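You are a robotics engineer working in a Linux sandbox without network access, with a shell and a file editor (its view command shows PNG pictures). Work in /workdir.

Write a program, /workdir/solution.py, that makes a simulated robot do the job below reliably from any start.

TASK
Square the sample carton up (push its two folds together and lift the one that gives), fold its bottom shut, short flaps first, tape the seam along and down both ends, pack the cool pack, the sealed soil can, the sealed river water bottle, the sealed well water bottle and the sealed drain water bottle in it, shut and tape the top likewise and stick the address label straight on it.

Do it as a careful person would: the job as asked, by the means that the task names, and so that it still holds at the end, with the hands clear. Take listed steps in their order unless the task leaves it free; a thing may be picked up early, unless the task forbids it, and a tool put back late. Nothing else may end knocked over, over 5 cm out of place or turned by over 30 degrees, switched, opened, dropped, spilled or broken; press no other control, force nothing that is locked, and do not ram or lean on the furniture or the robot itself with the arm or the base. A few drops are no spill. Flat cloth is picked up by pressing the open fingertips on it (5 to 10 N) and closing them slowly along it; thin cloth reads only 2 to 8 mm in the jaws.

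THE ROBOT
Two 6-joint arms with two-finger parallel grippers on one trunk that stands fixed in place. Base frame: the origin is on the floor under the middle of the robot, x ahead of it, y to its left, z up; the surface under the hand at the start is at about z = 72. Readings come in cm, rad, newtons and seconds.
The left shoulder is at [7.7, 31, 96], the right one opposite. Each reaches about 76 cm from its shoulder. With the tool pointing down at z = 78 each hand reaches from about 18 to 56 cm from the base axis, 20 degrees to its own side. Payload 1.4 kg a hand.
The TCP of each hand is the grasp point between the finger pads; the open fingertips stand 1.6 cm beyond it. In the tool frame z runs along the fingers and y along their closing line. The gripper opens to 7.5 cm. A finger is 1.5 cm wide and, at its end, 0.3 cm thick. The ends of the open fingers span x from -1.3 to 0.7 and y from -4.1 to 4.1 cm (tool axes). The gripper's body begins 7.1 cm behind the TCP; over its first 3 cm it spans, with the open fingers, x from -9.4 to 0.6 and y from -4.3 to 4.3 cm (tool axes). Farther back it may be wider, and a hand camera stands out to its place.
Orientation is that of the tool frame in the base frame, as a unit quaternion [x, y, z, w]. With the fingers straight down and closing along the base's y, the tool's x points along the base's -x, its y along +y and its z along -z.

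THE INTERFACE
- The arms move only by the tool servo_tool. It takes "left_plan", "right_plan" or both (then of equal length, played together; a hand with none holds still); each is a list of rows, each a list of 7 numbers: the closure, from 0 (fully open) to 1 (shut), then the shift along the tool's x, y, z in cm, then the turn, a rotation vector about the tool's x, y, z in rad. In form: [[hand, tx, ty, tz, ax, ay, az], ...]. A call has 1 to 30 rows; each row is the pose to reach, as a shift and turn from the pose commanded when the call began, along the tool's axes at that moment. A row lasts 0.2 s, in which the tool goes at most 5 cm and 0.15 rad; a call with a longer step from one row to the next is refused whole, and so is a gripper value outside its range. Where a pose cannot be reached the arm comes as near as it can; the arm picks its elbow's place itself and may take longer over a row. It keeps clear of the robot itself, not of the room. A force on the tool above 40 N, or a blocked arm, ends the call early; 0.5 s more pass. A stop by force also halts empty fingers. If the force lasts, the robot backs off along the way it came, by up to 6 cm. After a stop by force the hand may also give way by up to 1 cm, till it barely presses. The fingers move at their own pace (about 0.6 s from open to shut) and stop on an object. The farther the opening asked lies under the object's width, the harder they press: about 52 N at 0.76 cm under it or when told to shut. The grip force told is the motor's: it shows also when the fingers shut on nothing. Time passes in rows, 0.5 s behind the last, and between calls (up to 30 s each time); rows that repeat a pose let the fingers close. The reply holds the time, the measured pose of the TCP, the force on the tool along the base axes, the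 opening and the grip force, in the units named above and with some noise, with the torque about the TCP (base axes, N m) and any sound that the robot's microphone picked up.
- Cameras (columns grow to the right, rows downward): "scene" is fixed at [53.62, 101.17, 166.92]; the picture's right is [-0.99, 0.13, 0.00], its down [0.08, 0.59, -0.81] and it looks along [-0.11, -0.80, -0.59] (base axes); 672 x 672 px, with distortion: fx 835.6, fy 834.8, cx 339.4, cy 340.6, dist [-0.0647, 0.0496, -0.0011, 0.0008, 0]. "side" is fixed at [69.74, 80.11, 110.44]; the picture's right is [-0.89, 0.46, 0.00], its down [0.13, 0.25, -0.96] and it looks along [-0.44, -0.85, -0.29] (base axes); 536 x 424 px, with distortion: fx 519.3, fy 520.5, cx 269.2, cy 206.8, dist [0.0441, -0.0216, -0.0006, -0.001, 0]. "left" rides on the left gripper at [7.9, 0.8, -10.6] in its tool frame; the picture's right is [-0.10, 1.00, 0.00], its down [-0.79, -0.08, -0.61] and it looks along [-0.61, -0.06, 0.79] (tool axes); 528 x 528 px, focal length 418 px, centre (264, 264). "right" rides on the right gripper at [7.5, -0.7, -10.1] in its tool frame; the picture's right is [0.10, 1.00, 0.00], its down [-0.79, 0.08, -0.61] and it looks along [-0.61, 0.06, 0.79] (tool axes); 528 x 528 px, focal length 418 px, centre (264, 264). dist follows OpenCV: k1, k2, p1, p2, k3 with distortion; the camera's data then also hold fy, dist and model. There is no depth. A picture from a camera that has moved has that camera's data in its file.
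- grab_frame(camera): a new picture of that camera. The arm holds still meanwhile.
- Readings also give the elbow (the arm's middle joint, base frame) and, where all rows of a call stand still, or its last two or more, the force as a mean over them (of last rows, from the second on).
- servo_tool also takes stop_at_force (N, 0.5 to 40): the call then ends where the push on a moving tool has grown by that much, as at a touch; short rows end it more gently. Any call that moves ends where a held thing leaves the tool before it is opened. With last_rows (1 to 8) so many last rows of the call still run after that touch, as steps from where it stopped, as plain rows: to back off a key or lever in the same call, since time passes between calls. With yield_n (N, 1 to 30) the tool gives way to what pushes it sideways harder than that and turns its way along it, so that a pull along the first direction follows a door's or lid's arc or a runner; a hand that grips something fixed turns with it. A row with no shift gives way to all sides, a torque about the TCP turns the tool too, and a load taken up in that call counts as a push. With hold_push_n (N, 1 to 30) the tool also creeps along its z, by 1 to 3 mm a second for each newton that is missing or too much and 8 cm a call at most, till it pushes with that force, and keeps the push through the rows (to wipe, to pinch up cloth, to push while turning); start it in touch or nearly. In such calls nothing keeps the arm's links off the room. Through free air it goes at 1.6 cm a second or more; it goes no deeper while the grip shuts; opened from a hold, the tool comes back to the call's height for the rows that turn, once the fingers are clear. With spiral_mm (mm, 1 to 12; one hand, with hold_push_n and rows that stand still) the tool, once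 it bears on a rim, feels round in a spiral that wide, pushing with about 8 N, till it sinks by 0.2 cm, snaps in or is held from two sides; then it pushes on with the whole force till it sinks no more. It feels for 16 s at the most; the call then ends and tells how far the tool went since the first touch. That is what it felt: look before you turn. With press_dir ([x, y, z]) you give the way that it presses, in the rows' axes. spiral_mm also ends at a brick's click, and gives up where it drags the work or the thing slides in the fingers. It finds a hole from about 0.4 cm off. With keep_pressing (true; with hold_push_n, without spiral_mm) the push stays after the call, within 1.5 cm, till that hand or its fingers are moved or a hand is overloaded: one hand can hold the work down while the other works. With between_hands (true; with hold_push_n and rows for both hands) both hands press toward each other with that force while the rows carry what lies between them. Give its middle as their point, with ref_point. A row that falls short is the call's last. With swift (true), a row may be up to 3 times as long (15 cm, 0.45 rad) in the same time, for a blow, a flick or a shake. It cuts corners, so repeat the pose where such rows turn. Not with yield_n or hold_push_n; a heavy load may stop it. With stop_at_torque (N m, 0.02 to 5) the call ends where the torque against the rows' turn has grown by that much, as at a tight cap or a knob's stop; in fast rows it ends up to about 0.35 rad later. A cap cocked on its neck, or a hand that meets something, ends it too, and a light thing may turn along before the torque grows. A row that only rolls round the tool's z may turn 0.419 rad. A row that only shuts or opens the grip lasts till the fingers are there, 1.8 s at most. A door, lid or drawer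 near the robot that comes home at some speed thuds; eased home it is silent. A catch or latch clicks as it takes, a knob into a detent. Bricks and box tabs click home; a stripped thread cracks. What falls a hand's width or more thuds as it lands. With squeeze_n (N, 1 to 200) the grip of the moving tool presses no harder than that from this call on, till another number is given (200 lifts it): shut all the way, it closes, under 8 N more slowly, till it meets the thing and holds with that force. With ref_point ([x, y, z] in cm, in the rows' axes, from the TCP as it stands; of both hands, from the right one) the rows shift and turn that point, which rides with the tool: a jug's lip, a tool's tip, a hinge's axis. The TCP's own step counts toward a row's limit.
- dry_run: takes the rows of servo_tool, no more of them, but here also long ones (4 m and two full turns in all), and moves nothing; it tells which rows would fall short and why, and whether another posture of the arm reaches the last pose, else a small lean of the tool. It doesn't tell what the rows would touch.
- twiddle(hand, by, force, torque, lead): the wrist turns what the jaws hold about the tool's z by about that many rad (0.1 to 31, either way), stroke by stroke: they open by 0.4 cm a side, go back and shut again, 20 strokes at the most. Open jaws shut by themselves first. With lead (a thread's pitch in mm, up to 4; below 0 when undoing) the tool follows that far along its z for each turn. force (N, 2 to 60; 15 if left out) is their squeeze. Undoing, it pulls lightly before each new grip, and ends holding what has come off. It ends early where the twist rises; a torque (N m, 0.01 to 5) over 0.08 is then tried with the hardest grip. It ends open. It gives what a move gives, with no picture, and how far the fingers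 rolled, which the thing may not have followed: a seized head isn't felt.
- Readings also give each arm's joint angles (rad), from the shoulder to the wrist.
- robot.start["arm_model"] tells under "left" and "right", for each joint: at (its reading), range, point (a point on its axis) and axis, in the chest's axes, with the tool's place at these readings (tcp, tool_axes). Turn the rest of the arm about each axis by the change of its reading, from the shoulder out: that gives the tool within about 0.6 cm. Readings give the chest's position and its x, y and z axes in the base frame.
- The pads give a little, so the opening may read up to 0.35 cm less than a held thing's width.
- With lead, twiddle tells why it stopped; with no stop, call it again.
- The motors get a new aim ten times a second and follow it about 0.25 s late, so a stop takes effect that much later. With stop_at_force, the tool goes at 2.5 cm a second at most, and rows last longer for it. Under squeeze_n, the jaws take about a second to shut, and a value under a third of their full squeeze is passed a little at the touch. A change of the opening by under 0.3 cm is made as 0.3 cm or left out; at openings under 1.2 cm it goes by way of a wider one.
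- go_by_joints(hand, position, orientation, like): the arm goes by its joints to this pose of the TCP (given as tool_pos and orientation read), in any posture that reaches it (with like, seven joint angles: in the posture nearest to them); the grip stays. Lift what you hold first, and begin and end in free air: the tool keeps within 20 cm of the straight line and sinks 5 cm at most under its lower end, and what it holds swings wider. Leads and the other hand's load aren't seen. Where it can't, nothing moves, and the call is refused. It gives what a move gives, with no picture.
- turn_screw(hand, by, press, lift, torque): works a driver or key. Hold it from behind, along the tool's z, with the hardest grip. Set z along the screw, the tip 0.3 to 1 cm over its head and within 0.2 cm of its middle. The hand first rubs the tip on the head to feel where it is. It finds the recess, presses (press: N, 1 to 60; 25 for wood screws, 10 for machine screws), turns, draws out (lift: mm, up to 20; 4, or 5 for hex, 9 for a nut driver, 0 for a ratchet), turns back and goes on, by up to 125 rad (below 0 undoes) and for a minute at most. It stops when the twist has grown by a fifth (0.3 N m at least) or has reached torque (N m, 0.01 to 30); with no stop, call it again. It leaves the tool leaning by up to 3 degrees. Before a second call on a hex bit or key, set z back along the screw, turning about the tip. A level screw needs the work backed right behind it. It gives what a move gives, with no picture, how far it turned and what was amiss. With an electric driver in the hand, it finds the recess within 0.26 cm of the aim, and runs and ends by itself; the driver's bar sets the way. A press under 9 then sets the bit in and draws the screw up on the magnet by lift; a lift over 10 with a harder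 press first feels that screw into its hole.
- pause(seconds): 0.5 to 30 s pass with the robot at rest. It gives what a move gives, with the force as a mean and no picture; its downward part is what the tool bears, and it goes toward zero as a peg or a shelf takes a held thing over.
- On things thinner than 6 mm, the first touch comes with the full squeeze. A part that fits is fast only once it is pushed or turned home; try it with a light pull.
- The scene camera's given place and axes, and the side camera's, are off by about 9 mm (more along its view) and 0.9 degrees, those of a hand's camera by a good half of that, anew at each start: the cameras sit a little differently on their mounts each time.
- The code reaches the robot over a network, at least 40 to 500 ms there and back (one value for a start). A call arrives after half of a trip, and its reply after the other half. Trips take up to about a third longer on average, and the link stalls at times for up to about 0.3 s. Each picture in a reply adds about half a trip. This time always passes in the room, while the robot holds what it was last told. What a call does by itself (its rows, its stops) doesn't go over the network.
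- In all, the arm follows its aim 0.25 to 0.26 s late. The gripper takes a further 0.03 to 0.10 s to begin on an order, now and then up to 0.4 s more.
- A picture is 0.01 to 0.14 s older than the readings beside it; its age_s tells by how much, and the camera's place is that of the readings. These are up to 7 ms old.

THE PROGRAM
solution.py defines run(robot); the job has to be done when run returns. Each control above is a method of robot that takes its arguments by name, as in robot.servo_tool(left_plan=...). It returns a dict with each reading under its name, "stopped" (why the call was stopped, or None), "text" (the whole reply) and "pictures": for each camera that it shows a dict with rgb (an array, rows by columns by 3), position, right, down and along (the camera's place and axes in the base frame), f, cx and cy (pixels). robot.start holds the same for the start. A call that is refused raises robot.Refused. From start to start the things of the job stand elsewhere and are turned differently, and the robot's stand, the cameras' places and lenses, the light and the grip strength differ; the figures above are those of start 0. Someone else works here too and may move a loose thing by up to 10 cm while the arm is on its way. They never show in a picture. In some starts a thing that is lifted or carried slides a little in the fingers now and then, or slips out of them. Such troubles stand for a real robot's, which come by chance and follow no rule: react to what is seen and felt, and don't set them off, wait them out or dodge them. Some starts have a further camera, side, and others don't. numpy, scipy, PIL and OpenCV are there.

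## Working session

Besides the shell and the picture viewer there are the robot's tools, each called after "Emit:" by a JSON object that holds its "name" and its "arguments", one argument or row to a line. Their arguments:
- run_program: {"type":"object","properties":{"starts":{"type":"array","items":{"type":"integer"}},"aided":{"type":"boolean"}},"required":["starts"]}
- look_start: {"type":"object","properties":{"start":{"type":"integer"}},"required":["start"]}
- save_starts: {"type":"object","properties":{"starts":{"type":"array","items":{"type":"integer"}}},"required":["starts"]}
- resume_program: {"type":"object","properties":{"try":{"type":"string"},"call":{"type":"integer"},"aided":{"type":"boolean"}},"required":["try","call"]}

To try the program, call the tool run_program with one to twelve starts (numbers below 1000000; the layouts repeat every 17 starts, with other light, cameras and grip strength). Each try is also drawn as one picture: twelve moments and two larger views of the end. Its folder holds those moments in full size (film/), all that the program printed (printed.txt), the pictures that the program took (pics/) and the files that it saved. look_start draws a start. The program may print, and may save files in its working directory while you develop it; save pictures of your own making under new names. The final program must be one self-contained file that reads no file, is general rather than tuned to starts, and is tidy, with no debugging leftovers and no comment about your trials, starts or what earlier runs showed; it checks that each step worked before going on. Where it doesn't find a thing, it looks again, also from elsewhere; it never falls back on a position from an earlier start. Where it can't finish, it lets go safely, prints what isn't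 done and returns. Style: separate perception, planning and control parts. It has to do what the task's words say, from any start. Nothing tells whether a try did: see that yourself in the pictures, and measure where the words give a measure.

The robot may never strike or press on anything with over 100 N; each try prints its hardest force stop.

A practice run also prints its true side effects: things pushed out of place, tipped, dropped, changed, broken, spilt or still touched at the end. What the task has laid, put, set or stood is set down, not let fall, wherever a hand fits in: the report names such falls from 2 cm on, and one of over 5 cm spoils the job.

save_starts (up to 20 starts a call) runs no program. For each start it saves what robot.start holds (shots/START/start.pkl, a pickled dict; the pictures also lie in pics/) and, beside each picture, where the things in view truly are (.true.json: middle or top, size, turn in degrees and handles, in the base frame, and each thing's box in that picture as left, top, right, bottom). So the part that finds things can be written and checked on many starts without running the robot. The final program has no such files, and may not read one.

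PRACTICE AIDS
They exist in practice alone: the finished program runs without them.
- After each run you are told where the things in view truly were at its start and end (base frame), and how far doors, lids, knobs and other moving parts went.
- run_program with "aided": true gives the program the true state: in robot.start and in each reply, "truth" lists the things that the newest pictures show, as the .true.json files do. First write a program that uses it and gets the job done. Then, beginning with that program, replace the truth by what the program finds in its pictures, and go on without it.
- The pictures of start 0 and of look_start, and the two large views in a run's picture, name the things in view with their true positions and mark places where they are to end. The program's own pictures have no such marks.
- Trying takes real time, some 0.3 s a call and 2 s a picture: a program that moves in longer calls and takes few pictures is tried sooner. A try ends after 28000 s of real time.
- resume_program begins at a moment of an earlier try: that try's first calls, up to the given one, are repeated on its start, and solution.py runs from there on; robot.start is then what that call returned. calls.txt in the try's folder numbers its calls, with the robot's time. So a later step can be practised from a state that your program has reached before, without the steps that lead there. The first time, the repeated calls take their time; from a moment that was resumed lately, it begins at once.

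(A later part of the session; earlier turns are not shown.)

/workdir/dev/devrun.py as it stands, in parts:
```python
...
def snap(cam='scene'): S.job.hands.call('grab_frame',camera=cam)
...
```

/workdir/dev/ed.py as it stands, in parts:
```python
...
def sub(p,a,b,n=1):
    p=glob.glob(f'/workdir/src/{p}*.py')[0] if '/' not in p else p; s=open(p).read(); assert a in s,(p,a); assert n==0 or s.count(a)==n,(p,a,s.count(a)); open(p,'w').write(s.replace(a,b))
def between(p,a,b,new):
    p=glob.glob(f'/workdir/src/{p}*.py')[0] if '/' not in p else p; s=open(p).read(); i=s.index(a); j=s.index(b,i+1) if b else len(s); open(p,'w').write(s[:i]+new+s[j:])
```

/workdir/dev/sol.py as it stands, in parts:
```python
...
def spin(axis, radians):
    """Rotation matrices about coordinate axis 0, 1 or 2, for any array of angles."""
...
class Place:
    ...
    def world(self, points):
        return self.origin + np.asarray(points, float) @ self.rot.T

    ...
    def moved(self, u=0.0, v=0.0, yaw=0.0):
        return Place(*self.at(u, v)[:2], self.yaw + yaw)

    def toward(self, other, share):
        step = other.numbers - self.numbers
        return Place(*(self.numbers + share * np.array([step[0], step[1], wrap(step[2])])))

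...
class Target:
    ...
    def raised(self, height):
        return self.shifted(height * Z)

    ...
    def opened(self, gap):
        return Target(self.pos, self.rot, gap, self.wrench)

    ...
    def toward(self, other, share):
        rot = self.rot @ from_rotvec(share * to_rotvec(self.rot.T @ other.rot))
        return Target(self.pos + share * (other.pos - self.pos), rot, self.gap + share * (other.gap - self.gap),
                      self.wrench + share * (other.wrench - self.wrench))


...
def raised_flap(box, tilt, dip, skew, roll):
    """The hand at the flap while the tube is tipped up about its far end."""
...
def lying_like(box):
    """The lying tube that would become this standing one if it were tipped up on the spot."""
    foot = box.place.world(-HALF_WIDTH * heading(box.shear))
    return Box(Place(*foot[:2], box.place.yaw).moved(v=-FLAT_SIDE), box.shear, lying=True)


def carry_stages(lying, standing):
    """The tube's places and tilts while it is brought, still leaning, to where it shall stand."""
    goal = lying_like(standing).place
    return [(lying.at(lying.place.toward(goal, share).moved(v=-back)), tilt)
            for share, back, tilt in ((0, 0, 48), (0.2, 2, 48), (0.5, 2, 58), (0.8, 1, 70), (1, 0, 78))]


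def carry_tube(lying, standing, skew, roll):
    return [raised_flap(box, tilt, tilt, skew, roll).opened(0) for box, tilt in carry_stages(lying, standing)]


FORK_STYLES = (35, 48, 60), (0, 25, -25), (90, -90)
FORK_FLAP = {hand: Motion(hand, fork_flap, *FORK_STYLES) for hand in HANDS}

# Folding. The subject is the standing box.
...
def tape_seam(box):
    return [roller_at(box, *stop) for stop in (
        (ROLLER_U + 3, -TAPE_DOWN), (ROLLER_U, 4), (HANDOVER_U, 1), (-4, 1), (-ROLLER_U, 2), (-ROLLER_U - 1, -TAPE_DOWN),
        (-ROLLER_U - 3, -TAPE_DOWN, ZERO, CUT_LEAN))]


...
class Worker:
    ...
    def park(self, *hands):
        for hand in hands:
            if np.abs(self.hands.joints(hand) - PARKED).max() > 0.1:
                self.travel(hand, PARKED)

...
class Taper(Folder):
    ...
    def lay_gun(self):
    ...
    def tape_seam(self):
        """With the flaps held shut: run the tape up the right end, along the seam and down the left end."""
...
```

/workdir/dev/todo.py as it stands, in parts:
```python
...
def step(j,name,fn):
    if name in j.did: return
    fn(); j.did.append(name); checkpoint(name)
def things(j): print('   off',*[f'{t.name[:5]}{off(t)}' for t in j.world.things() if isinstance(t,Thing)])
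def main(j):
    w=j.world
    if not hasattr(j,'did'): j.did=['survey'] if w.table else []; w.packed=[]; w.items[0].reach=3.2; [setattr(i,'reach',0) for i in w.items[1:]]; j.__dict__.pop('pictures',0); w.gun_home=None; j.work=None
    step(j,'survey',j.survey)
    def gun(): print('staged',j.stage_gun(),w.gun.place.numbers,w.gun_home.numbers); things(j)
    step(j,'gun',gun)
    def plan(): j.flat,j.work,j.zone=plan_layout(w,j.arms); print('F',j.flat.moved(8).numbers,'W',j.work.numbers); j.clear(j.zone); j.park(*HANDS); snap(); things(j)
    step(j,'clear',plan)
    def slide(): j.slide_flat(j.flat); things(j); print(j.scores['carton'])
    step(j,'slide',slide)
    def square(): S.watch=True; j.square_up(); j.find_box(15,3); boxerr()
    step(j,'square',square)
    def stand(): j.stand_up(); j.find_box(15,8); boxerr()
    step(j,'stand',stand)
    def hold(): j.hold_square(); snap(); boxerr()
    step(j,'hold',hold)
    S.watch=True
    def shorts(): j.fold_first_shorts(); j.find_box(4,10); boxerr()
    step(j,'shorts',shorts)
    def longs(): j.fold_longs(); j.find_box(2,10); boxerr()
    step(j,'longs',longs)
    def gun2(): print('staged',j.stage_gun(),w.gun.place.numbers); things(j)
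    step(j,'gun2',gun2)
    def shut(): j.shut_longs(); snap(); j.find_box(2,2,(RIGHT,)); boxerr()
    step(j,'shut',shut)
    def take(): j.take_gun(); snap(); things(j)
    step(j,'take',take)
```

```bash
cd /workdir; cat src/g_layout.py; cat src/j_worker.py
```

```text
# ---- where to work

TUBE_SHEAR = 49                          # about where the squared tube comes to rest when it is let go
DRIFT = -2.0                             # how far squaring up pushes the carton along its length
BERTH = 2.0                              # the further room that the moving carton gets from the items


def as_spheres(points, radius=0.0):
    return np.c_[points, np.full(len(points), radius)]


def room_for(spheres, solids):
    return float(clearance(spheres[:, :3], spheres[:, 3], solids))


def in_the_way(world, zone):
    return [item for item in world.items if room_for(zone, item.solids()) < 1.1]


def all_but_flap(box, side):
    return [panel for index, panel in enumerate(box.panels()) if index != 2 * SIDES.index(side) + 1]


def box_steps(box):
    """The motions at a standing box, each with what it has to keep clear of."""
    steps = [(motion, {}) for motion in (SKI_ON, *ROLL_LONG.values(), *SHUT_LONG.values())]
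    steps += [(TAPE_SEAM, {'held': HELD_GUN.spheres})]
    for hand in HANDS:
        steps += [(FOLD_SHORT[hand], {'work': all_but_flap(box, END[hand])}), (BACK_WALL[hand], {'work': box.panels()})]
    return steps


def swing_of(box):
    """The space that the box takes while it is turned over."""
    return [Solid.on(box.place, (-HALF_LENGTH - BOARD / 2, HALF_LENGTH + BOARD / 2), (-14, 14), (0, 30))]


def plan_work(world, arms):
    """Places for folding and taping, best first, each with its merit and the spheres it needs free."""
    fixtures = world.fixtures()
    foot, floor = patch((-12, 12), (-8.4, 8.4), 3.0, 2.6), patch((-12.5, 12.5), (-12.5, 9), 3.0, 2.6)
    places = [Place(*numbers) for numbers in grid(np.arange(38, 55, 2), np.arange(-28, 5, 2), (-38, -45, -52, -60))]
    places = [place for place in places if world.table.inset(place.world(floor)).min() > 0
              and clearance(place.world(floor), 0.0, fixtures) > 1.5
              and clearance(place.world(foot), 0.0, world.gun.solids(world.gun_home)) > -0.8]
    box, rooms = Box(HOME, 90), np.full(len(places), 3.0)
    turning = [(motion, {'work': swing_of(box)}) for motion in (DRIVE, PIVOT)]
    for subject, steps in ((box.upright(), [(REACH_IN, {})] + box_steps(box.upright())), (box, box_steps(box) + turning)):
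        for motion, conditions in steps:
            if places:
                rooms = np.minimum(rooms, motion.rate(arms[motion.hand], subject, fixtures, places, **conditions)[1])
                places, rooms = [place for place, room in zip(places, rooms) if room > -1], rooms[rooms > -1]
    plans = []
    for place, room in zip(places, rooms):
        for taped in (box.at(place), box.at(place).upright()):
            room = min(room, PIN_DOWN.rate(arms[LEFT], taped, fixtures, other=taping_spheres(arms[RIGHT], taped))[1][0])
        zone = np.vstack([as_spheres(place.world(floor), BERTH), DRIVE.sweep(box.at(place), DRIVE.styles[0]),
                          PIVOT.sweep(box.at(place), (50, 45, 30))])
        plans.append((min(room, 2) + 0.2 * room - 0.4 * len(in_the_way(world, zone)), place, zone))
    return sorted(plans, key=lambda plan: -plan[0])


def slide_path(world, goal):
    """Places for the flat carton on its way to a goal, or None."""
    start, outline = world.carton.place.moved(8), border((-19.6, 19.6), (-FLAT_SIDE, FLAT_SIDE), 0.6)
    end, best = goal.moved(8), (0.1, None)
    for early, bulge in itertools.product((1, 2, 0.5), (ZERO, 5 * start.v, -5 * start.v, -5 * start.u)):
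        middles = [Place(*(start.toward(end, share).origin + 4 * share * (1 - share) * bulge)[:2],
                         start.toward(end, share ** early).yaw) for share in np.linspace(0, 1, 9)]
        rooms = clearance(np.array([middle.world(outline) for middle in middles]), 0.0, world.fixtures() + TRUNK)
        room = min(1.5, (rooms + np.linspace(1, 0, 9) ** 4)[1:].min())
        if room > best[0] + 0.2 and world.table.inset(np.array([middle.origin for middle in middles])).min() > 5:
            best = room, [middle.moved(-8) for middle in middles]
    return best[1]


def plan_slide(world, arms, places, solids):
    """The ways of two fingertips, far apart, that press on the flat carton and lead it through these places."""
    spots = grid(np.arange(-9, 27, 7), (-10.5, 0, 10.5), [1.0])
    tips, styles = np.stack([place.world(spots) for place in places], 1), grid((0, 30, -30), (70, 55), (0, 60, -60))
    spot, rooms, rots, spheres = np.arange(len(spots)).repeat(3), {}, {}, {}
    for hand, arm in arms.items():
        head, dip, roll = styles.T[:, None, :, None]
        rot = aim(bearing(tips - arm.base)[:, None] + head, dip, roll)
        room = ease(arm, (tips[:, None] - rot @ TIP)[:, :, ::2], rot[:, :, ::2], 0, solids).min(-1)
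        merit = np.minimum(room, 3) - np.linspace(0, 0.3, len(styles))
        style = (merit.reshape(len(spots), 3, -1).argmax(-1) + np.arange(3) * len(styles) // 3).ravel()
        rots[hand], rooms[hand] = rot[spot, style], np.minimum(room[spot, style], world.table.inset(tips).min(1)[spot])
        spheres[hand] = arm.spheres(arm.solve(tips[spot] - rots[hand] @ TIP, rots[hand])[0][:, ::4])
    room, span = np.minimum(rooms[LEFT][:, None], rooms[RIGHT]), norm(spots[spot][:, None] - spots[spot])
    left, right = np.nonzero((room > 0.3) & (span > 12))
    room = np.minimum(room[left, right], separation(spheres[LEFT][left], RADII, spheres[RIGHT][right], RADII).min(-1) - 2)
    if not np.any(room > 0.3):
        return None
    best = np.where(room > 0.3, np.minimum(room, 2.5) + np.minimum(span[left, right], 26) / 6, 0).argmax()
    return {hand: [Target.tip(tip, rot, 0) for tip, rot in zip(tips[spot[index]], rots[hand][index])]
            for hand, index in ((LEFT, left[best]), (RIGHT, right[best]))}


def tube_sweep(lying, standing):
    """Points of the tube on its way from lying to standing."""
    corners = lying.place.local(np.vstack(lying.pieces())) - FLAT_SIDE * Y
    corners = np.vstack([corners, (corners[:, None] + corners[::5]).reshape(-1, 3)[::7] / 2])
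    stages = [(lying, 0), (lying, 24)] + carry_stages(lying, standing)
    return np.vstack([box.place.world(corners @ spin(0, math.radians(tilt)) + FLAT_SIDE * Y)
                      for box, tilt in stages + [(stages[-1][0], 90)]])


def plan_raising(world, arms, lying, work, solids):
    """How to stand the lying tube up at the work place: the room, the hand, its style and the standing tube."""
    best = (-np.inf,)
    for twist in (0, -15, -30):
        standing = Box(work.moved(yaw=twist), lying.shear)
        room = min(3, clearance(tube_sweep(lying, standing), 0.0, solids + TRUNK) + 1,
                   *(Motion(hand, lambda box: [pinch_end(box, hand).opened(5).raised(up) for up in (0, 5)])
                     .rate(arms[hand], standing, solids)[1][0] for hand in HANDS))
        for hand in HANDS:
            motion = Motion(hand, lambda _, dip, *rest: fork_flap(lying, dip, *rest) + carry_tube(lying, standing, *rest),
                            *FORK_STYLES)
            (style,), (ease_of_arm,) = motion.rate(arms[hand], None, solids)
            if min(room, ease_of_arm) > best[0] + 0.2:
                best = min(room, ease_of_arm), hand, style, standing
    return best


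def raising_zone(lying, hand, style, standing):
    return np.vstack([as_spheres(tube_sweep(lying, standing), BERTH), FORK_FLAP[hand].sweep(lying, style)])


def plan_squaring(world, arms, work, zone):
    """The place for squaring the carton up, with its merit and all spheres that have to be free."""
    fixtures, sheet = world.fixtures(), patch(FLAT_ENDS, (-FLAT_SIDE, FLAT_SIDE), 0.6, 3.0)
    tips = np.array([[FLAT_ENDS[0] - 3, 0, 0], [FLAT_ENDS[1] + 3, 0, 0], [0, FLAT_SIDE, 0]])
    places = [world.carton.place] + [Place(*numbers).moved(-8) for numbers in grid(
        np.arange(28, 54, 1.5), np.arange(-32, 16, 2), np.arange(-135, -44, 6))]
    places = [place for place in places if world.table.inset(place.world(tips)).min() > 2
              and world.table.inset(place.world(sheet)).min() > -6 and place.world(sheet)[:, 0].min() > 16.7
              and clearance(place.world(sheet), 0.0, fixtures) > 1]
    if not places:
        return None
    ratings = [motion.rate(arms[motion.hand], HOME, fixtures, places) for motion in (STOP_FOLD, LIFT_FOLD)]
    rooms = np.minimum(np.minimum(ratings[0][1], ratings[1][1]), np.maximum(
        *(FORK_FLAP[hand].rate(arms[hand], Box(HOME.moved(DRIFT), TUBE_SHEAR, True), fixtures, places)[1] for hand in HANDS)))

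    def merit(place, room, spheres):
        return (min(room, 2) + 0.2 * min(room, 3) - 0.4 * len(in_the_way(world, spheres))
                - place.distance(work) / 60 + 0.4 * (place is world.carton.place))

    plans = []
    for index in np.flatnonzero(rooms > 0.3):
        place = places[index]
        spheres = np.vstack([zone, as_spheres(place.moved(DRIFT).world(sheet), BERTH), STOP_FOLD.sweep(place, ratings[0][0][index]),
                             LIFT_FOLD.sweep(place, ratings[1][0][index])])
        plans.append((merit(place, rooms[index], spheres), place, rooms[index], spheres))
    best = None
    for bound, place, room, spheres in sorted(plans, key=lambda plan: -plan[0])[:40]:
        if best and best[0] >= bound:
            break
        lying = Box(place.moved(DRIFT), TUBE_SHEAR, True)
        raising, hand, style, standing = plan_raising(world, arms, lying, work, fixtures)
        path = slide_path(world, place) if raising > 0.3 else None
        if path and plan_slide(world, arms, path[:5], fixtures) and plan_slide(world, arms, path[4:], fixtures):
            spheres = np.vstack([spheres, raising_zone(lying, hand, style, standing),
                                 *(as_spheres(stop.world(sheet), BERTH / 2) for stop in path[1:])])
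            if not best or merit(place, min(room, raising), spheres) > best[0]:
                best = merit(place, min(room, raising), spheres), place, spheres
    return best


def plan_layout(world, arms):
    """Where to square up, where to work, and the spheres that the items have to be clear of."""
    tried, best = [], None
    for merit, work, zone in plan_work(world, arms):
        if len(tried) < (2 if best else 6) and all(work.distance(other) > 4 for other in tried):
            tried.append(work)
            squaring = plan_squaring(world, arms, work, zone)
            if squaring and (not best or merit + squaring[0] > best[0]):
                best = merit + squaring[0], squaring[1], work, squaring[2]
    if not best:
        raise Setback('no room to work in')
    return best[1:]


# =====================================================================================================
# The job
# =====================================================================================================

OVERVIEWS = {LEFT: [((35, 42, 124), (45, 42)), ((42, 25, 124), (58, 18)), ((36, 14, 124), (38, -2))],
             RIGHT: [((20, -60, 117), (12, -54)), ((38, -38, 124), (45, -40)), ((34, -18, 122), (32, -18))]}


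class Worker:
    """The robot with its senses and its map of the table: travelling, looking and finding."""

    def __init__(self, robot):
        self.hands = Hands(robot)
        self.eyes = Eyes(self.hands)
        self.world = World()
        self.arms = self.hands.arms
        self.work = None

    # ---- travelling

    def travel(self, hand, goal, gap=None, without=()):
        """Take a hand round all obstacles to a target or a posture."""
        hands, arm = self.hands, self.arms[hand]
        if isinstance(goal, Target):
            gap = goal.gap
            goal, leeway = arm.solve(goal.pos, goal.rot)
            if leeway < 0:
                raise Setback('a pose is out of reach')
        now = hands.targets[hand]
        gap = now.gap if gap is None else gap
        solids, other, widest = self.world.solids(*without), hands.spheres(OTHER[hand]), max(gap, hands.gap(hand))
        route = plan_route(arm, arm.solve(now.pos, now.rot)[0], goal,
                           lambda q: room_left(arm, q, widest, solids, other=other, held=hands.loads[hand].spheres))
        hands.follow(hand, route, gap, 0.6 if hands.loads[hand].weight else 1.0)

    def park(self, *hands):
        for hand in hands:
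            if np.abs(self.hands.joints(hand) - PARKED).max() > 0.1:
                self.travel(hand, PARKED)

    def approach(self, **targets):
        """Bring hands to their targets; an arm that stands in the way is parked first."""
        for hand, target in targets.items():
            arm = self.arms[hand]
            there = arm.spheres(arm.solve(target.pos, target.rot)[0], target.gap)
            if separation(there, RADII, *self.hands.spheres(OTHER[hand])) < (8 if hand in list(targets)[:1] else 1):
                self.park(OTHER[hand])
            self.travel(hand, target)

    # ---- looking

    def overview(self, hand, eye, spot):
        """The easiest posture that puts a hand's camera at `eye`, looking at a spot on the table."""
        arm, (offset, tilt) = self.arms[hand], self.eyes.mount(hand)
        line = np.array([*spot, TABLE_Z]) - eye
        rot = aim(bearing(line), np.degrees(np.arcsin(-unit(line)[2])), np.arange(0, 360, 10)) @ spin(0, -0.1) @ tilt.T
        pos = eye - rot @ offset
        q = arm.solve(pos, rot)[0]
        return q[(np.minimum(ease(arm, pos, rot, FULL_GAP, []), 4) - 0.3 * np.abs(q[:, 5])).argmax()]

    def look_at(self, hand, points, distances=(25, 38), without=(), unlike=()):
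        """A picture from a viewpoint that shows as many of the points as may be, away from earlier ones."""
        arm, points = self.arms[hand], np.atleast_2d(points)
        q, seen, eyes = sample_views(arm, self.eyes.mount(hand), points.mean(0, keepdims=True), distances,
                                     self.world.solids(), self.hands.spheres(OTHER[hand]), 1500)
        if not len(q):
            return None
        x, y, _ = np.moveaxis(image_points(arm, self.eyes.mount(hand), q, points), -1, 0)
        seen = (np.abs(x) < 0.6) & (y > -0.6) & (y < np.where(np.abs(x) < 0.2, 0.3, -0.1))
        seen &= in_sight(eyes, points, self.world.solids(*without))
        score = (4 * seen.mean(1) + unit(eyes - points.mean(0))[:, 2]
                 - norm((q - self.hands.joints(hand)) * JOINT_SWEEP) / 80)
        for picture in unlike:
            score -= np.maximum(0, 1 - norm(eyes - picture.pos) / 20)
        self.travel(hand, q[score.argmax()], FULL_GAP)
        return self.eyes.take(hand)

    # ---- the first survey

    def survey(self):
        """Calibrate arms and cameras, and map the table."""
        world, pictures = self.world, []
        for views in zip(OVERVIEWS[LEFT], OVERVIEWS[RIGHT]):
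            for hand, view in zip(HANDS, views):
                self.hands.follow(hand, [self.hands.joints(hand), self.overview(hand, *view)], FULL_GAP)
                pictures.append(self.eyes.take(hand))
        pictures.append(self.eyes.take('scene'))
        singles = [Survey([picture], (40, 0), 65) for picture in pictures]
        for bottle in world.bottles:
            bottle.place = consensus(bottle, singles)
        world.carton.place = Survey(pictures, (35, -5), 65).search(world.carton, np.arange(-195, -14, 6))[0]
        landmarks = [thing for thing in (world.carton, *world.bottles) if thing.place is not None]
        sightings = self.sight_all(landmarks, pictures)
        calibrate(self.eyes, pictures, sightings)
        self.map_table(pictures)
        spots = np.vstack([world.carton.place.world(cuboid(FLAT_ENDS, (-FLAT_SIDE, FLAT_SIDE), (2,)))]
                          + [bottle.place.at(0, 0, 8.5) for bottle in world.bottles if bottle.place is not None])
        for hand in HANDS:
            self.park(OTHER[hand])
            for posture in calibration_views(self.arms[hand], self.eyes.mount(hand), spots, world.solids(),
                                             self.hands.spheres(OTHER[hand]), 6):
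                self.travel(hand, posture)
                pictures.append(self.eyes.take(hand))
                sightings += self.sight_all(landmarks, pictures[-1:])
        self.park(RIGHT)
        pictures.append(self.eyes.take('scene'))
        self.residual = calibrate(self.eyes, pictures, sightings + self.sight_all(landmarks, pictures[-1:]))
        for hand in HANDS:
            self.hands.adopt(hand)
        self.map_table(pictures)

    @staticmethod
    def sight_all(things, pictures):
        sightings = [(thing, picture, sight(thing, picture)) for thing in things for picture in pictures]
        return [sighting for sighting in sightings if sighting[2] is not None]

    def map_table(self, pictures):
        world, survey = self.world, Survey(pictures, (35, -5), 90)
        world.table = find_table(survey)
        facing = world.table.place.yaw - 90
        cells = np.dstack([survey.points, np.full(survey.points.shape[:2], TABLE_Z)])
        allowed = world.table.inset(cells) > 0
        turns = {world.leaflet: facing + np.arange(-12, 13, 4), world.carton: facing + np.arange(-90, 90, 5)}
        self.scores = {}
        for thing in [world.leaflet, world.carton, world.feeder, world.gun, *world.bottles, *world.items[:2]]:
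            place, score = survey.search(thing, turns.get(thing), allowed)
            thing.place, quality = measure(thing, place, pictures)
            self.scores[thing.name] = score, quality
            for solid in thing.solids():
                allowed &= solid.distance(cells) > 0

    # ---- finding things again

    def search_near(self, thing, pictures, reach=15, turns=36):
        """Where the pictures show a thing that may have been shifted a little, and how clearly."""
        survey = Survey(pictures, thing.place.origin, reach + thing.radius)
        cells = np.dstack([survey.points, np.full(survey.points.shape[:2], TABLE_Z)])
        allowed = norm(cells - thing.place.origin) < reach
        allowed &= clearance(cells[..., None, :] + Z / 2, 0.0, self.world.solids(thing, *self.world.items)) > 0
        return survey.search(thing, thing.place.yaw + np.arange(-turns, turns + 1, 4) if thing.period else None, allowed)

    def outline_points(self, thing):
        corners = np.vstack([solid.centre + (CORNERS * solid.half) @ solid.rot.T for solid in thing.solids()])
        return corners[corners[:, 2] > TABLE_Z + 0.5] + Z

    def views_of(self, thing, distances, hands=HANDS):
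        """More and more pictures of a thing: yields all that were taken so far."""
        pictures = [self.eyes.take('scene')]
        for hand in sorted(hands, key=lambda hand: norm(self.arms[hand].base - thing.place.origin)) * 2:
            picture = self.look_at(hand, self.outline_points(thing), distances, (thing,), pictures)
            if picture:
                pictures.append(picture)
                yield pictures

    def find(self, thing, hands=HANDS):
        """Measure a thing anew, from more viewpoints as long as it doesn't show clearly."""
        for pictures in self.views_of(thing, (20 + thing.radius / 2, 32 + thing.radius / 2), hands):
            place, score = self.search_near(thing, pictures)
            place, quality = measure(thing, place, pictures)
            self.scores[thing.name] = score, quality
            if score > 0.45 and quality > 0.35:
                thing.place = place
                return
        raise Setback(f'the {thing.name} is not to be seen')

    def confirm(self, thing, *hands):
        """From where the hands wait: make sure that a thing is still in its place, and measure it once more."""
        pictures = [self.eyes.take(name) for name in ('scene', *hands)]
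        (_, anywhere), (_, here) = self.search_near(thing, pictures, 12, 20), self.search_near(thing, pictures, 2, 4)
        self.scores[thing.name] = anywhere, here
        if anywhere > max(here + 0.15, 0.3):
            raise Setback(f'the {thing.name} is not where it was')
        return measure(thing, thing.place, pictures, 0.7)[0]

    def find_box(self, shear=6, flaps=10, hands=HANDS):
        """Measure the opened carton anew; its shear and its flaps may have changed by about so much."""
        world = self.world
        for pictures in self.views_of(world.carton, (36, 50), hands):
            box, quality = locate_box(world.carton, pictures, [3, 3, 8, shear] + [flaps] * 4)
            self.scores['box'] = quality, len(pictures)
            if quality > 0.55:
                world.carton = box
                return box
        raise Setback('the carton is not to be seen as expected')

    def confirm_box(self, *hands, flaps=0):
        """From where the hands wait: make sure that the carton is still in its place."""
        box = self.world.carton
        seen, _ = locate_box(box, [self.eyes.take(name) for name in ('scene', *hands)], [3, 3, 6, 0] + [flaps] * 4)
        self.scores['box'] = seen.numbers - box.numbers
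        if seen.place.distance(box.place) > 1.8 or abs(seen.place.yaw - box.place.yaw) > 7:
            raise Setback('the carton is not where it was')
        return seen
```

```bash
cd /workdir; cat src/m_fold.py src/n_tape.py
```

```text
def crease_force(bent):
    """About what the fingertips need to bend a short flap so far from its rest."""
    return min(4.5, 0.16 * bent)


class Folder(Erector):
    """Folding the upper flaps shut, the short ones first."""

    SET = 0.53                           # the share of a fold that a crease keeps

    def bend(self, hand, steps, holder):
        """Push a flap through (target, way to push, expected force) steps while the other hand holds against it."""
        hands, extra = self.hands, 0.0
        for target, push, force in steps:
            force = np.clip(force + extra, 0, 7.5) * push
            hands.move(1.0, ramp=1.5, **{hand: target.pushing(force), OTHER[hand]: holder.pushing(force * [-0.8, -0.8, 0])})
            extra -= hands.lag(hand) @ push

    def start_left_flap(self):
        """Begin the left short flap out of the pinch; leaning in, it keeps the tube square."""
        hands, box = self.hands, self.world.carton
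        holder = pinch_end(box, RIGHT)
        self.bend(LEFT, [(*in_fork(box, angle), crease_force(angle)) for angle in (10, 22, 34, 46, 58, 70)], holder)
        away = [in_fork(box, angle)[0].opened(3.8).raised(up) for angle, up in ((45, 0.5), (30, 9))]
        hands.move(1.0, left=away, right=holder)
        box.angles[LEFT_END] = 70 * self.SET

    def back_up(self, hand):
        """Set the fingertips against an end wall."""
        box = self.world.carton
        way = self.way(BACK_WALL[hand], box, work=box.panels())
        self.travel(hand, way[0])
        self.hands.move(1.0, **{hand: way[1]})
        return way

    def fold_short(self, hand, holder):
        """Fold a short flap well beyond shut, so that it stays half shut."""
        hands, box, side = self.hands, self.world.carton, END[hand]
        style = self.style(FOLD_SHORT[hand], box, work=all_but_flap(box, side))
        rest, deepest = box.angles[side], 118 if box.on_flaps else 109

        def at(angle):
            return on_short_flap(box, hand, angle, *style)

        self.travel(hand, at(rest - 22)[0].raised(8))
        hands.move(**{hand: at(rest - 22)[0]})
        angles = np.linspace(rest + 8, deepest, 2 + int((deepest - rest) / 17))
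        self.bend(hand, [(*at(angle), crease_force(angle - rest)) for angle in angles], holder)
        away = [at(angle)[0] for angle in (85, 55)]
        hands.move(1.2, ramp=1.5, **{hand: away + [away[-1].raised(8)], OTHER[hand]: holder})
        box.angles[side] = deepest * self.SET

    def fold_backed(self, hand):
        way = self.back_up(OTHER[hand])
        self.fold_short(hand, way[1])
        self.hands.move(**{OTHER[hand]: way[0]})

    def fold_first_shorts(self):
        """From the pinch that holds the tube square: fold both short flaps."""
        hands, box = self.hands, self.world.carton
        holder = pinch_end(box, RIGHT)
        self.start_left_flap()
        self.fold_short(LEFT, holder)
        hands.grip(RIGHT, 3)
        hands.move(right=holder.opened(3).raised(7))
        self.find_box(6, 8)
        self.fold_backed(RIGHT)

    def pinch_long(self, side):
        """Take a long flap by its left end. Returns the hand's target at any angle of that flap."""
        hands, box = self.hands, self.world.carton
        (dip,), rest = self.style(ROLL_LONG[side], box), box.angles[side]
        outside = on_long_flap(box, side, rest, dip, -3.5).opened(4.5)
        self.travel(LEFT, outside)
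        hands.move(1.2, left=on_long_flap(box, side, rest, dip).opened(4.5))
        hands.grip(LEFT, 0)
        if hands.gap(LEFT) < 0.12:
            raise Setback('a long flap is not in the fingers')

        def at(angle, inward=2.5):
            moment = np.interp(angle - rest, (0, 15, 30), (0.1, 0.33, 0.38)) * np.cross(Z, heading(box.place.yaw + side))
            return on_long_flap(box, side, angle, dip, inward).pushing(-4 * Z, -moment)
        return at

    def finish_long(self, side, at, angles):
        """Roll a pinched long flap on through these angles, and let it go."""
        hands, rest = self.hands, angles[-1] * self.SET
        hands.move(1.0, 4.5, rest=2, left=[at(angle) for angle in angles])
        hands.move(1.0, 5, ramp=1.5, left=at(rest + 3).slack())
        hands.grip(LEFT, 2.6)
        hands.move(1.2, left=at(rest + 3, -4).slack().opened(2.6))
        self.world.carton.angles[side] = rest

    def fold_longs(self):
        """Hold both short flaps down, trap them under the far long flap, then start the near one."""
        hands, box = self.hands, self.world.carton
        above, down = self.way(SKI_ON, box)
        self.park(LEFT)
        self.travel(RIGHT, above)
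        hands.move(1.0, ramp=1.2, rest=2, right=[down.raised(5), down.pushing(-7.5 * Z, at=SKI)])
        force = np.clip(7.5 + 2.5 * hands.lag(RIGHT, SKI)[2], 4, 13)
        hands.move(right=down.pushing(-force * Z, at=SKI))
        box.angles[LEFT_END] = box.angles[RIGHT_END] = 88
        at = self.pinch_long(FAR_SIDE)
        hands.move(1.0, 4.5, left=[at(angle) for angle in (15, 30, 46)])
        hands.move(1.2, right=[down.raised(4), above.raised(2)])
        self.finish_long(FAR_SIDE, at, (58, 72))
        self.finish_long(NEAR_SIDE, self.pinch_long(NEAR_SIDE), (15, 30, 45, 60, 76))

    def shut_longs(self):
        """Press both long flaps down; then the left hand alone holds them, a finger on each."""
        hands, box = self.hands, self.world.carton
        sides, spots = {LEFT: FAR_SIDE, RIGHT: NEAR_SIDE}, {LEFT: -5, RIGHT: 1}
        rots = {hand: box.place.aim(*self.style(SHUT_LONG[hand], box)) for hand in HANDS}

        def on(hand, angle, force=0.0, gap=0.0):
            target, push = over_long_flap(box, sides[hand], angle, spots[hand], rots[hand], gap)
            return target.pushing(force * push)

        self.approach(**{hand: on(hand, 18).raised(5) for hand in HANDS})
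        hands.move(**{hand: on(hand, 18) for hand in HANDS})
        hands.move(0.7, **{hand: [on(hand, *stop) for stop in ((40, 1), (55, 3), (70, 5), (90, 8))]
                                   for hand in HANDS})
        hands.move(0.4, left=[on(LEFT, 90, 8, 4.2), on(LEFT, 90, 16, 4.2)])
        hands.move(1.2, right=[on(RIGHT, 90), on(RIGHT, 90).backed(8)])
        box.angles = dict.fromkeys(SIDES, 90.0)


class Taper(Folder):
    """Handling the tape gun, and taping a seam."""

    ROLL_FORCE, HOLD_FORCE = 6.0, 18.0

    def grasp_gun(self, hold):
        hands, gun = self.hands, self.world.gun
        self.travel(RIGHT, on_gun(gun.place, hold).raised(6.5))
        gun.place = self.confirm(gun, RIGHT)
        grip = on_gun(gun.place, hold)
        hands.move(1.0, right=[grip.raised(4), grip])
        hands.settle(RIGHT)
        hands.grip(RIGHT, 0)
        if abs(hold.gap - 2.2 - hands.gap(RIGHT)) > 0.5:
            raise Setback('the tape gun is not in the fingers')
        return grip.opened(0)

    def release_gun(self, hold, place):
        self.world.gun.place = place
        self.hands.grip(RIGHT, hold.gap)
        self.hands.move(1.5, right=on_gun(place, hold).raised(7))

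    def shift_gun(self, goals, merits):
        hold, path = plan_gun_shift(self.world, self.arms[RIGHT], goals, merits)
        self.grasp_gun(hold)
        self.hands.move(0.8, 3, right=[on_gun(place, hold).opened(0) for place in path])
        self.release_gun(hold, path[-1])
        self.find(self.world.gun, [RIGHT])

    def stage_gun(self):
        """Slide the gun to where the hand can take it as taping needs it. Returns whether it lies there."""
        world, arm = self.world, self.arms[RIGHT]
        self.find(world.gun, [RIGHT])
        world.gun_home = world.gun_home or world.gun.place
        for attempt in range(4):
            ready = room_to_lift(arm, [world.gun.place], world.solids(world.gun))[0] > 0.6
            if ready and (attempt or self.work or off_work([world.gun.place]) > 24):
                return True
            goals = staging_places(world, arm)
            if not goals:
                break
            self.shift_gun(*goals)
        return False

    def return_gun(self):
        """Slide the gun back to its own place."""
        world = self.world
        self.find(world.gun, [RIGHT])
        goals = places_about(world.gun_home, 2, 1, np.arange(-12, 13, 6))
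        for limit in (0.45, 0.65, 0.75):
            if misplacement(world.gun.place, world.gun_home) > limit:
                self.shift_gun(goals, -3 * np.array([misplacement(goal, world.gun_home) for goal in goals]))
        if misplacement(world.gun.place, world.gun_home) > 0.9:
            raise Setback('the tape gun is not back in its place')

    def take_gun(self):
        grip = self.grasp_gun(GUN_GRIP)
        self.hands.loads[RIGHT] = HELD_GUN
        self.hands.move(1.0, right=[grip.raised(height) for height in (0.5, 13)])

    def lay_gun(self):
        hands, place = self.hands, self.world.gun.place
        grip = on_gun(place, GUN_GRIP).opened(0)
        self.travel(RIGHT, grip.raised(13), without=(self.world.gun,))
        hands.move(1.2, right=grip.raised(2.5))
        hands.move(CREEP, right=[grip, grip.raised(-0.3).pushing(-HELD_GUN.weight * Z, at=HELD_GUN.centre)])
        hands.loads[RIGHT] = Load()
        hands.targets[RIGHT] = hands.targets[RIGHT].slack()
        self.release_gun(GUN_GRIP, place)

    def roll(self, holder, *stops, speed=0.45):
        """Lead the roller through (u, height, force) stops while the left hand holds the box against it."""
        box = self.world.carton
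        self.hands.move(speed, 2.5, right=[roller_at(box, *stop) for stop in stops],
                        left=[holder.pushing(-self.HOLD_FORCE * Z - 0.8 * stop[2][0] * box.place.u) for stop in stops])

    def roller(self):
        """Where the roller truly is: along the seam, and over the top."""
        box = self.world.carton
        u, _, height = box.place.local(self.hands.pose(RIGHT).point(HELD_ROLLER))
        return u, height - box.top

    def tape_seam(self):
        """With the flaps held shut: run the tape up the right end, along the seam and down the left end."""
        hands, box, force = self.hands, self.world.carton, self.ROLL_FORCE
        holder = hands.targets[LEFT].slack()
        self.travel(RIGHT, roller_at(box, ROLLER_U + 4, -TAPE_DOWN), without=(self.world.gun,))
        self.roll(holder, (ROLLER_U, -TAPE_DOWN, ZERO), (ROLLER_U, -TAPE_DOWN, -force * X), speed=CREEP)
        wall = self.roller()[0]
        self.roll(holder, (wall, -2.5, -force * X))
        self.roll(holder, (wall, 0, -force * X))
        self.roll(holder, (wall - 0.3, 0.8, -force / 2 * X), (wall - 2.2, ROLLER_RADIUS, -force * Z))
        top = self.roller()[1]
        self.roll(holder, (HANDOVER_U, top, -force * Z))
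        above, pin = self.way(PIN_DOWN, box, other=taping_spheres(self.arms[RIGHT], box))
        hands.move(1.2, left=[holder, holder.raised(4), above, pin.raised(1.5)])
        hands.move(CREEP, left=[pin, pin.pushing(-self.HOLD_FORCE * Z)])
        self.roll(pin, (-END_U + 2.5, top, -force * Z), speed=0.7)
        top = self.roller()[1]
        for u in np.arange(-END_U + 2, -END_U - 5, -0.5):
            self.roll(pin, (u, top, -force * Z))
            if self.roller()[1] < top - 0.7:
                break
        wall = -ROLLER_U
        self.roll(pin, (wall, top - 2, force / 2 * X), (wall, top - 2, force * X))
        wall = self.roller()[0]
        self.roll(pin, (wall, top - 4, force * X))
        self.roll(pin, (wall, top - ROLLER_RADIUS - TAPE_DOWN, force * X))
        for lean in np.arange(END_LEAN - 5, CUT_LEAN - 1, -4):
            self.roll(pin, (wall, top - ROLLER_RADIUS - TAPE_DOWN, force * X, lean))
        self.roll(pin, (wall, -TAPE_DOWN, ZERO, CUT_LEAN), (wall - 4, -TAPE_DOWN, ZERO, CUT_LEAN), speed=1)
        hands.move(1.5, right=hands.targets[RIGHT].raised(TAPE_DOWN + 5))
        hands.move(1.2, left=[pin, above, above.backed(5)])
```

```bash
cd /workdir/dev; python3 - <<'EOF'
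from ed import *
between('f_','def carry_stages','FORK_STYLES =','''def carry_stages(lying, standing):
    """The tube's places, tilts and heights while it is carried to where it shall stand, and set down leaning."""
    goal = lying_like(standing).place
    return [(lying.at(lying.place.toward(goal, share).moved(v=-back)), tilt, height) for share, back, tilt, height in (
        (0, 0, 48, 0), (0.1, 1.5, 52, 1.5), (0.55, 1.5, 60, 1.5), (1, 0, 69, 1.4), (1, 0, 72, 0), (1, 0, 79, 0))]


def carry_tube(lying, standing, skew, roll):
    """While the tube hangs, its flap bends a little."""
    return [raised_flap(box, tilt, tilt + 4 * height, skew, roll).opened(0).raised(height)
            for box, tilt, height in carry_stages(lying, standing)]


''')
sub('g_layout','''    stages = [(lying, 0), (lying, 24)] + carry_stages(lying, standing)
    return np.vstack([box.place.world(corners @ spin(0, math.radians(tilt)) + FLAT_SIDE * Y)
                      for box, tilt in stages + [(stages[-1][0], 90)]])''','''    stages = [(lying, 0, 0), (lying, 24, 0)] + carry_stages(lying, standing)
    return np.vstack([box.place.world(corners @ spin(0, math.radians(tilt)) + FLAT_SIDE * Y)
                      for box, tilt, _ in stages + [(stages[-1][0], 90, 0)]])''')
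sub('./todo.py',"""    step(j,'take',take)""","""    step(j,'take',take)
    def tape(): j.tape_seam(); snap(); things(j)
    step(j,'tape',tape)
    def lay(): j.lay_gun(); j.park(*HANDS); snap(); things(j)
    step(j,'lay',lay)""")
EOF
cat ed.py; cp todo.py todo_main.py; ./build; cat build
```

```text
import glob
def sub(p,a,b,n=1):
    p=glob.glob(f'/workdir/src/{p}*.py')[0] if '/' not in p else p; s=open(p).read(); assert a in s,(p,a); assert n==0 or s.count(a)==n,(p,a,s.count(a)); open(p,'w').write(s.replace(a,b))
def between(p,a,b,new):
    p=glob.glob(f'/workdir/src/{p}*.py')[0] if '/' not in p else p; s=open(p).read(); i=s.index(a); j=s.index(b,i+1) if b else len(s); open(p,'w').write(s[:i]+new+s[j:])
#!/bin/bash
# builds dev/sol.py from src; "build final" also writes solution.py
cat /workdir/src/[a-z]_*.py > /workdir/dev/sol.py
if [ "$1" = final ]; then cp /workdir/dev/sol.py /workdir/solution.py; else cp /workdir/dev/stub.py /workdir/solution.py; fi
python3 -m py_compile /workdir/dev/sol.py
```

Emit:
{"name": "resume_program", "arguments": {
  "try": "077_start0",
  "call": 132,
  "aided": true
}}

```text
start 0: the program ran to its end; ended at 461 s after 51 calls; force stops 0; side effects: pk well was dropped, not set down; sealed well water bottle was let fall 8 cm into its place; picture: runs/078_start0/film.png
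truly, at the start (base frame, cm): sample carton middle [33.1, -17.5, 72.2], turned -135.0 degrees; cool pack middle [42.3, 8.6, 73.2], turned 6.0 degrees; sample carton inside top [29.9, -14.4, 80.3], turned -135.0 degrees; sealed soil can middle [56.1, 17.0, 73.6], turned 168.0 degrees; sealed river water bottle middle [47.8, 19.6, 75.8], turned -160.0 degrees; sealed well water bottle middle [51.8, 4.6, 75.8], turned -162.0 degrees; sealed drain water bottle middle [63.6, 8.0, 75.8], turned 31.0 degrees; address label middle [61.7, -6.6, 79.5], turned -135.0 degrees; sample carton left top flap middle [41.8, -21.2, 72.8], turned to 0.0 degrees (shut 90.0, open 0.0); sample carton front top flap middle [39.5, -24.0, 72.2], turned to 0.0 degrees (shut 90.0, open 0.0); sample carton left wall middle [35.6, -15.1, 72.8], turned to 2.0 degrees (shut 90.0, open 0.0); sample carton back top flap middle [28.2, -35.3, 73.1], turned to 0.0 degrees (shut 90.0, open 0.0); sample carton left bottom flap middle [29.4, -8.9, 72.8], turned to 0.0 degrees (shut 90.0, open 0.0); sample carton back wall middle [21.8, -28.8, 73.1], turned to 178.0 degrees (shut 90.0, open 0.0); sample carton front bottom flap middle [26.6, -11.1, 72.2], turned to 0.0 degrees (shut 90.0, open 0.0); sample carton back bottom flap middle [15.3, -22.4, 73.1], turned to 0.0 degrees (shut 90.0, open 0.0)
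truly, at the end (base frame, cm): sample carton middle [30.7, -6.1, 85.1], turned -136.0 degrees; cool pack middle [64.6, -33.7, 73.2], turned 41.0 degrees; sample carton inside top [36.4, -12.0, 89.6], turned -136.0 degrees; sealed soil can middle [56.1, 17.0, 73.6], turned 168.0 degrees; sealed river water bottle middle [47.8, 19.6, 75.8], turned -160.0 degrees; sealed well water bottle middle [48.0, 13.6, 75.8], turned -166.0 degrees; sealed drain water bottle middle [63.6, 8.0, 75.8], turned 31.0 degrees; address label middle [61.7, -6.6, 79.5], turned -135.0 degrees; sample carton right bottom flap middle [26.1, -21.3, 93.9], turned to 1.6 degrees (shut 90.0, open 0.0); sample carton back bottom flap middle [38.1, -20.6, 94.3], turned to 1.2 degrees (shut 90.0, open 0.0); sample carton front bottom flap middle [30.7, -6.0, 94.3], turned to -1.2 degrees (shut 90.0, open 0.0); sample carton left bottom flap middle [43.0, -5.2, 93.9], turned to -1.6 degrees (shut 90.0, open 0.0); sample carton right wall middle [26.0, -21.4, 85.1], turned to 72.8 degrees (shut 90.0, open 0.0); sample carton back wall middle [38.1, -20.6, 85.1], turned to 107.2 degrees (shut 90.0, open 0.0); sample carton left wall middle [42.9, -5.3, 85.1], turned to 72.8 degrees (shut 90.0, open 0.0); sample carton right top flap middle [25.9, -21.4, 76.4], turned to -1.1 degrees (shut 90.0, open 0.0)
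truly, parts that move: sample carton left top flap turns from 90 (shut) to 0 (open) degrees: 0 at the start, -1.5 to 0.2 on the way, -1.1 at the end; sample carton front top flap turns from 90 (shut) to 0 (open) degrees: 0 at the start, 0 to 4.8 on the way, 0.8 at the end; sample carton left wall turns from 90 (shut) to 0 (open) degrees: 2 at the start, 2 to 121.7 on the way, 72.8 at the end; sample carton back top flap turns from 90 (shut) to 0 (open) degrees: 0 at the start, -1.1 to 0.5 on the way, -1.1 at the end; sample carton left bottom flap turns from 90 (shut) to 0 (open) degrees: 0 at the start, -25.2 to 16.8 on the way, -1.6 at the end; sample carton back wall turns from 90 (shut) to 0 (open) degrees: 178 at the start, 58.3 to 178 on the way, 107.2 at the end; sample carton front bottom flap turns from 90 (shut) to 0 (open) degrees: 0 at the start, -8.9 to 0.2 on the way, -1.2 at the end; sample carton back bottom flap turns from 90 (shut) to 0 (open) degrees: 0 at the start, -6.9 to 3.3 on the way, 1.2 at the end
ABORT   File "/workdir/dev/sol.py", line 2517, in fold_first_shorts
    self.find_box(6, 8)
    ~~~~~~~~~~~~~^^^^^^
  File "/workdir/dev/sol.py", line 2247, in find_box
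    raise Setback('the carton is not to be seen as expected')
sol.Setback: the carton is not to be seen as expected
```

```bash
cd /workdir; dev/lq 078_start0 70 200
```

```text
resume (np.float64(0.03500000000000065), '/workdir/runs/077_start0/state/132.pkl', 132)
   box  [ 41.2 -13.6 -59.5  64.4   0.6   4.2   3.5   2.7] err [-0.7 -0.3 -0.5 -0.3  nan  2.7  3.1  2.5] (np.float64(1.0178571428571428), 2)
== checkpoint 144 stand t=373
#146 approach:2111 L 32,-4,102 e-0.1,-0.2,-1.0 a2 g5.0 
#151 hold_square:2441 L 32,-4,96 e-0.4,-0.3,-0.5 a1 g5.0 | R 48,-24,96 e0.0,0.4,-0.2 a0 g5.0 
#152 hold_square:2442 L 32,-4,96 e-0.3,-0.3,-0.6 a1 g0.3 | R 48,-24,96 e0.1,0.2,-0.2 a0 g0.3 
#153 hold_square:2447 L 34,-3,96 e0.6,-0.1,-0.4 a1 g0.3 | R 49,-22,96 e1.0,0.5,0.6 a2 g0.3 
   box  [ 42.  -12.  -60.   90.    0.6   4.2   3.5   2.7] err [-1.4 -0.3 -2.  -1.5  0.8  3.2  3.3  4.2] [0.1 0.1 0.2 0.  0.  0.  0.  0. ]
== checkpoint 154 hold t=398
#155 bend:2467 L 34,-4,96 e0.2,0.2,-0.6 a1 g0.3 F1,-1,-0 | R 49,-22,96 e0.8,0.1,0.4 a1 g0.3 F-1,1,0 
   T [36.1, -16.4, 85.4] yaw -58 tilt 89 | Bw=91 Ft=2 Lb=2 Lw=89 Rw=89
#156 bend:2467 L 35,-6,96 e-0.0,-0.2,-0.7 a1 g2.5 F2,-3,-1 | R 49,-22,96 e0.7,-0.2,-0.0 a2 g0.3 F-1,2,0 
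   T [35.8, -16.8, 85.3] yaw -59 tilt 90 | Lb=17 Rb=2
#157 bend:2467 L 36,-8,95 e-0.8,1.1,-1.1 a4 g3.5 F2,-3,-2 | R 49,-22,96 e0.6,-0.2,-0.1 a2 g0.3 F-1,2,0 
   T [35.7, -16.8, 85.3] yaw -59 tilt 90 | Lb=14
#158 bend:2467 L 37,-9,94 e-1.4,2.0,-0.9 a7 g3.9 F2,-3,-3 | R 49,-22,96 e0.6,-0.2,-0.1 a2 g0.3 F-1,2,0 
#159 bend:2467 L 37,-9,94 e-1.8,2.8,-0.8 a9 g3.9 F1,-3,-5 | R 49,-22,96 e0.6,-0.2,-0.1 a2 g0.3 F-1,2,0 
   T [35.8, -16.9, 85.2] yaw -59 tilt 90 | Fb=-2
#160 bend:2467 L 37,-10,93 e-2.1,3.4,-0.8 a10 g3.9 F1,-2,-6 | R 49,-22,96 e0.7,-0.5,-0.2 a2 g0.3 F-1,2,0 
   T [35.8, -17.2, 85.2] yaw -59 tilt 90 | Fb=-5 Lb=8
#161 start_left_flap:2476 L 36,-7,104 e2.0,-3.7,-2.5 a13 g3.9 | R 49,-22,96 e2.2,-2.8,0.4 a8 g0.3 
   T [37.1, -19.1, 90.3] yaw -57 tilt 88 | Bw=93 Fb=-2 Lb=0 Lw=87 Rb=30 Rw=87
#162 fold_short:2496 L 37,-3,104 e1.6,2.6,-3.6 a24 g1.2 
   T [38.2, -7.0, 89.4] yaw -67 tilt 78 | Bw=130 Lb=-25 Lw=50 Rb=2 Rw=50
#163 fold_short:2497 L 37,-3,96 e1.3,2.7,-2.2 a22 g1.2 
   T [38.2, -9.0, 85.6] yaw -66 tilt 87 | Bw=134 Lb=-11 Lw=45 Rb=-13 Rw=46
#164 bend:2467 L 38,-5,95 e2.4,3.3,-0.6 a20 g1.2 F0,-1,-1 | R 49,-22,96 e0.9,-3.5,-0.3 a19 g2.0 F-0,1,0 
   T [39.0, -10.7, 85.6] yaw -75 tilt 88 | Bw=127 Lb=-3 Lw=53 Rb=-0 Rw=53
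#165 bend:2467 L 39,-6,93 e3.7,3.8,-0.1 a20 g1.2 F1,-2,-4 | R 49,-22,96 e0.8,-3.8,-0.3 a18 g2.0 F-1,2,0 
   T [39.8, -11.1, 85.3] yaw -81 tilt 89 | Bw=121 Fb=-5 Lb=3 Lw=59 Rw=59
#166 bend:2467 L 39,-7,92 e4.6,4.1,1.0 a21 g1.2 F1,-1,-6 | R 49,-22,96 e0.6,-4.0,-0.3 a18 g2.0 F-1,1,0 
   T [40.3, -11.5, 85.1] yaw -85 tilt 90 | Bw=116 Lb=6 Lw=64 Rw=64
#167 bend:2467 L 39,-7,90 e5.2,4.0,2.5 a22 g1.2 F0,-0,-7 | R 49,-22,96 e0.5,-4.1,-0.3 a18 g2.0 F-0,0,0 
   T [40.6, -11.7, 85.1] yaw -87 tilt 90 | Bw=114 Fb=-8 Lb=9 Lw=66 Rw=66
#168 bend:2467 L 39,-7,89 e5.0,3.8,3.8 a22 g1.3 F-1,2,-7 | R 49,-22,96 e0.5,-3.9,-0.3 a17 g2.0 F1,-1,0 
   T [40.6, -11.8, 85.1] yaw -87 tilt 90 | Lb=12
#169 bend:2467 L 39,-7,87 e4.8,3.4,5.1 a22 g1.3 F-2,3,-7 | R 49,-22,96 e0.4,-3.9,-0.3 a17 g2.0 F1,-2,0 
#170 fold_short:2501 L 39,-6,102 e2.5,3.5,-2.3 a19 g1.3 | R 49,-22,96 e-0.3,-4.1,-0.6 a19 g2.0 
   T [39.4, -9.3, 88.7] yaw -79 tilt 81 | Bb=-2 Bw=122 Fb=-2 Lb=-16 Lw=58 Rb=8 Rw=58
#171 fold_first_shorts:2515 R 49,-22,96 e-0.4,-3.5,-0.6 a15 g3.2 
   T [39.6, -8.1, 88.9] yaw -77 tilt 79 | Bb=-5 Bw=132 Lw=48 Rb=10 Rw=48
#172 fold_first_shorts:2516 R 49,-22,103 e-0.3,-3.8,-1.4 a15 g3.3 
   T [38.3, -10.6, 91.7] yaw -78 tilt 92 | Bb=-1 Fb=-6 Lb=2 Rb=1
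   T [28.2, -8.4, 90.5] yaw -131 tilt 90 | Bb=1 Bw=107 Fb=-1 Lb=-8 Lw=73
#176 look_at:2138 L 37,-2,117 e0.5,-0.1,-1.4 a2 g7.5 
   T [30.7, -6.1, 85.1] yaw -136 tilt 90 | Lb=-2 Rw=73
#181 look_at:2138 L 39,9,117 e0.6,0.1,-1.1 a2 g7.5 
ABORT   File "/workdir/dev/sol.py", line 2517, in fold_first_shorts
    self.find_box(6, 8)
    ~~~~~~~~~~~~~^^^^^^
  File "/workdir/dev/sol.py", line 2247, in find_box
    raise Setback('the carton is not to be seen as expected')
sol.Setback: the carton is not to be seen as expected

== checkpoint 183 end t=459
```

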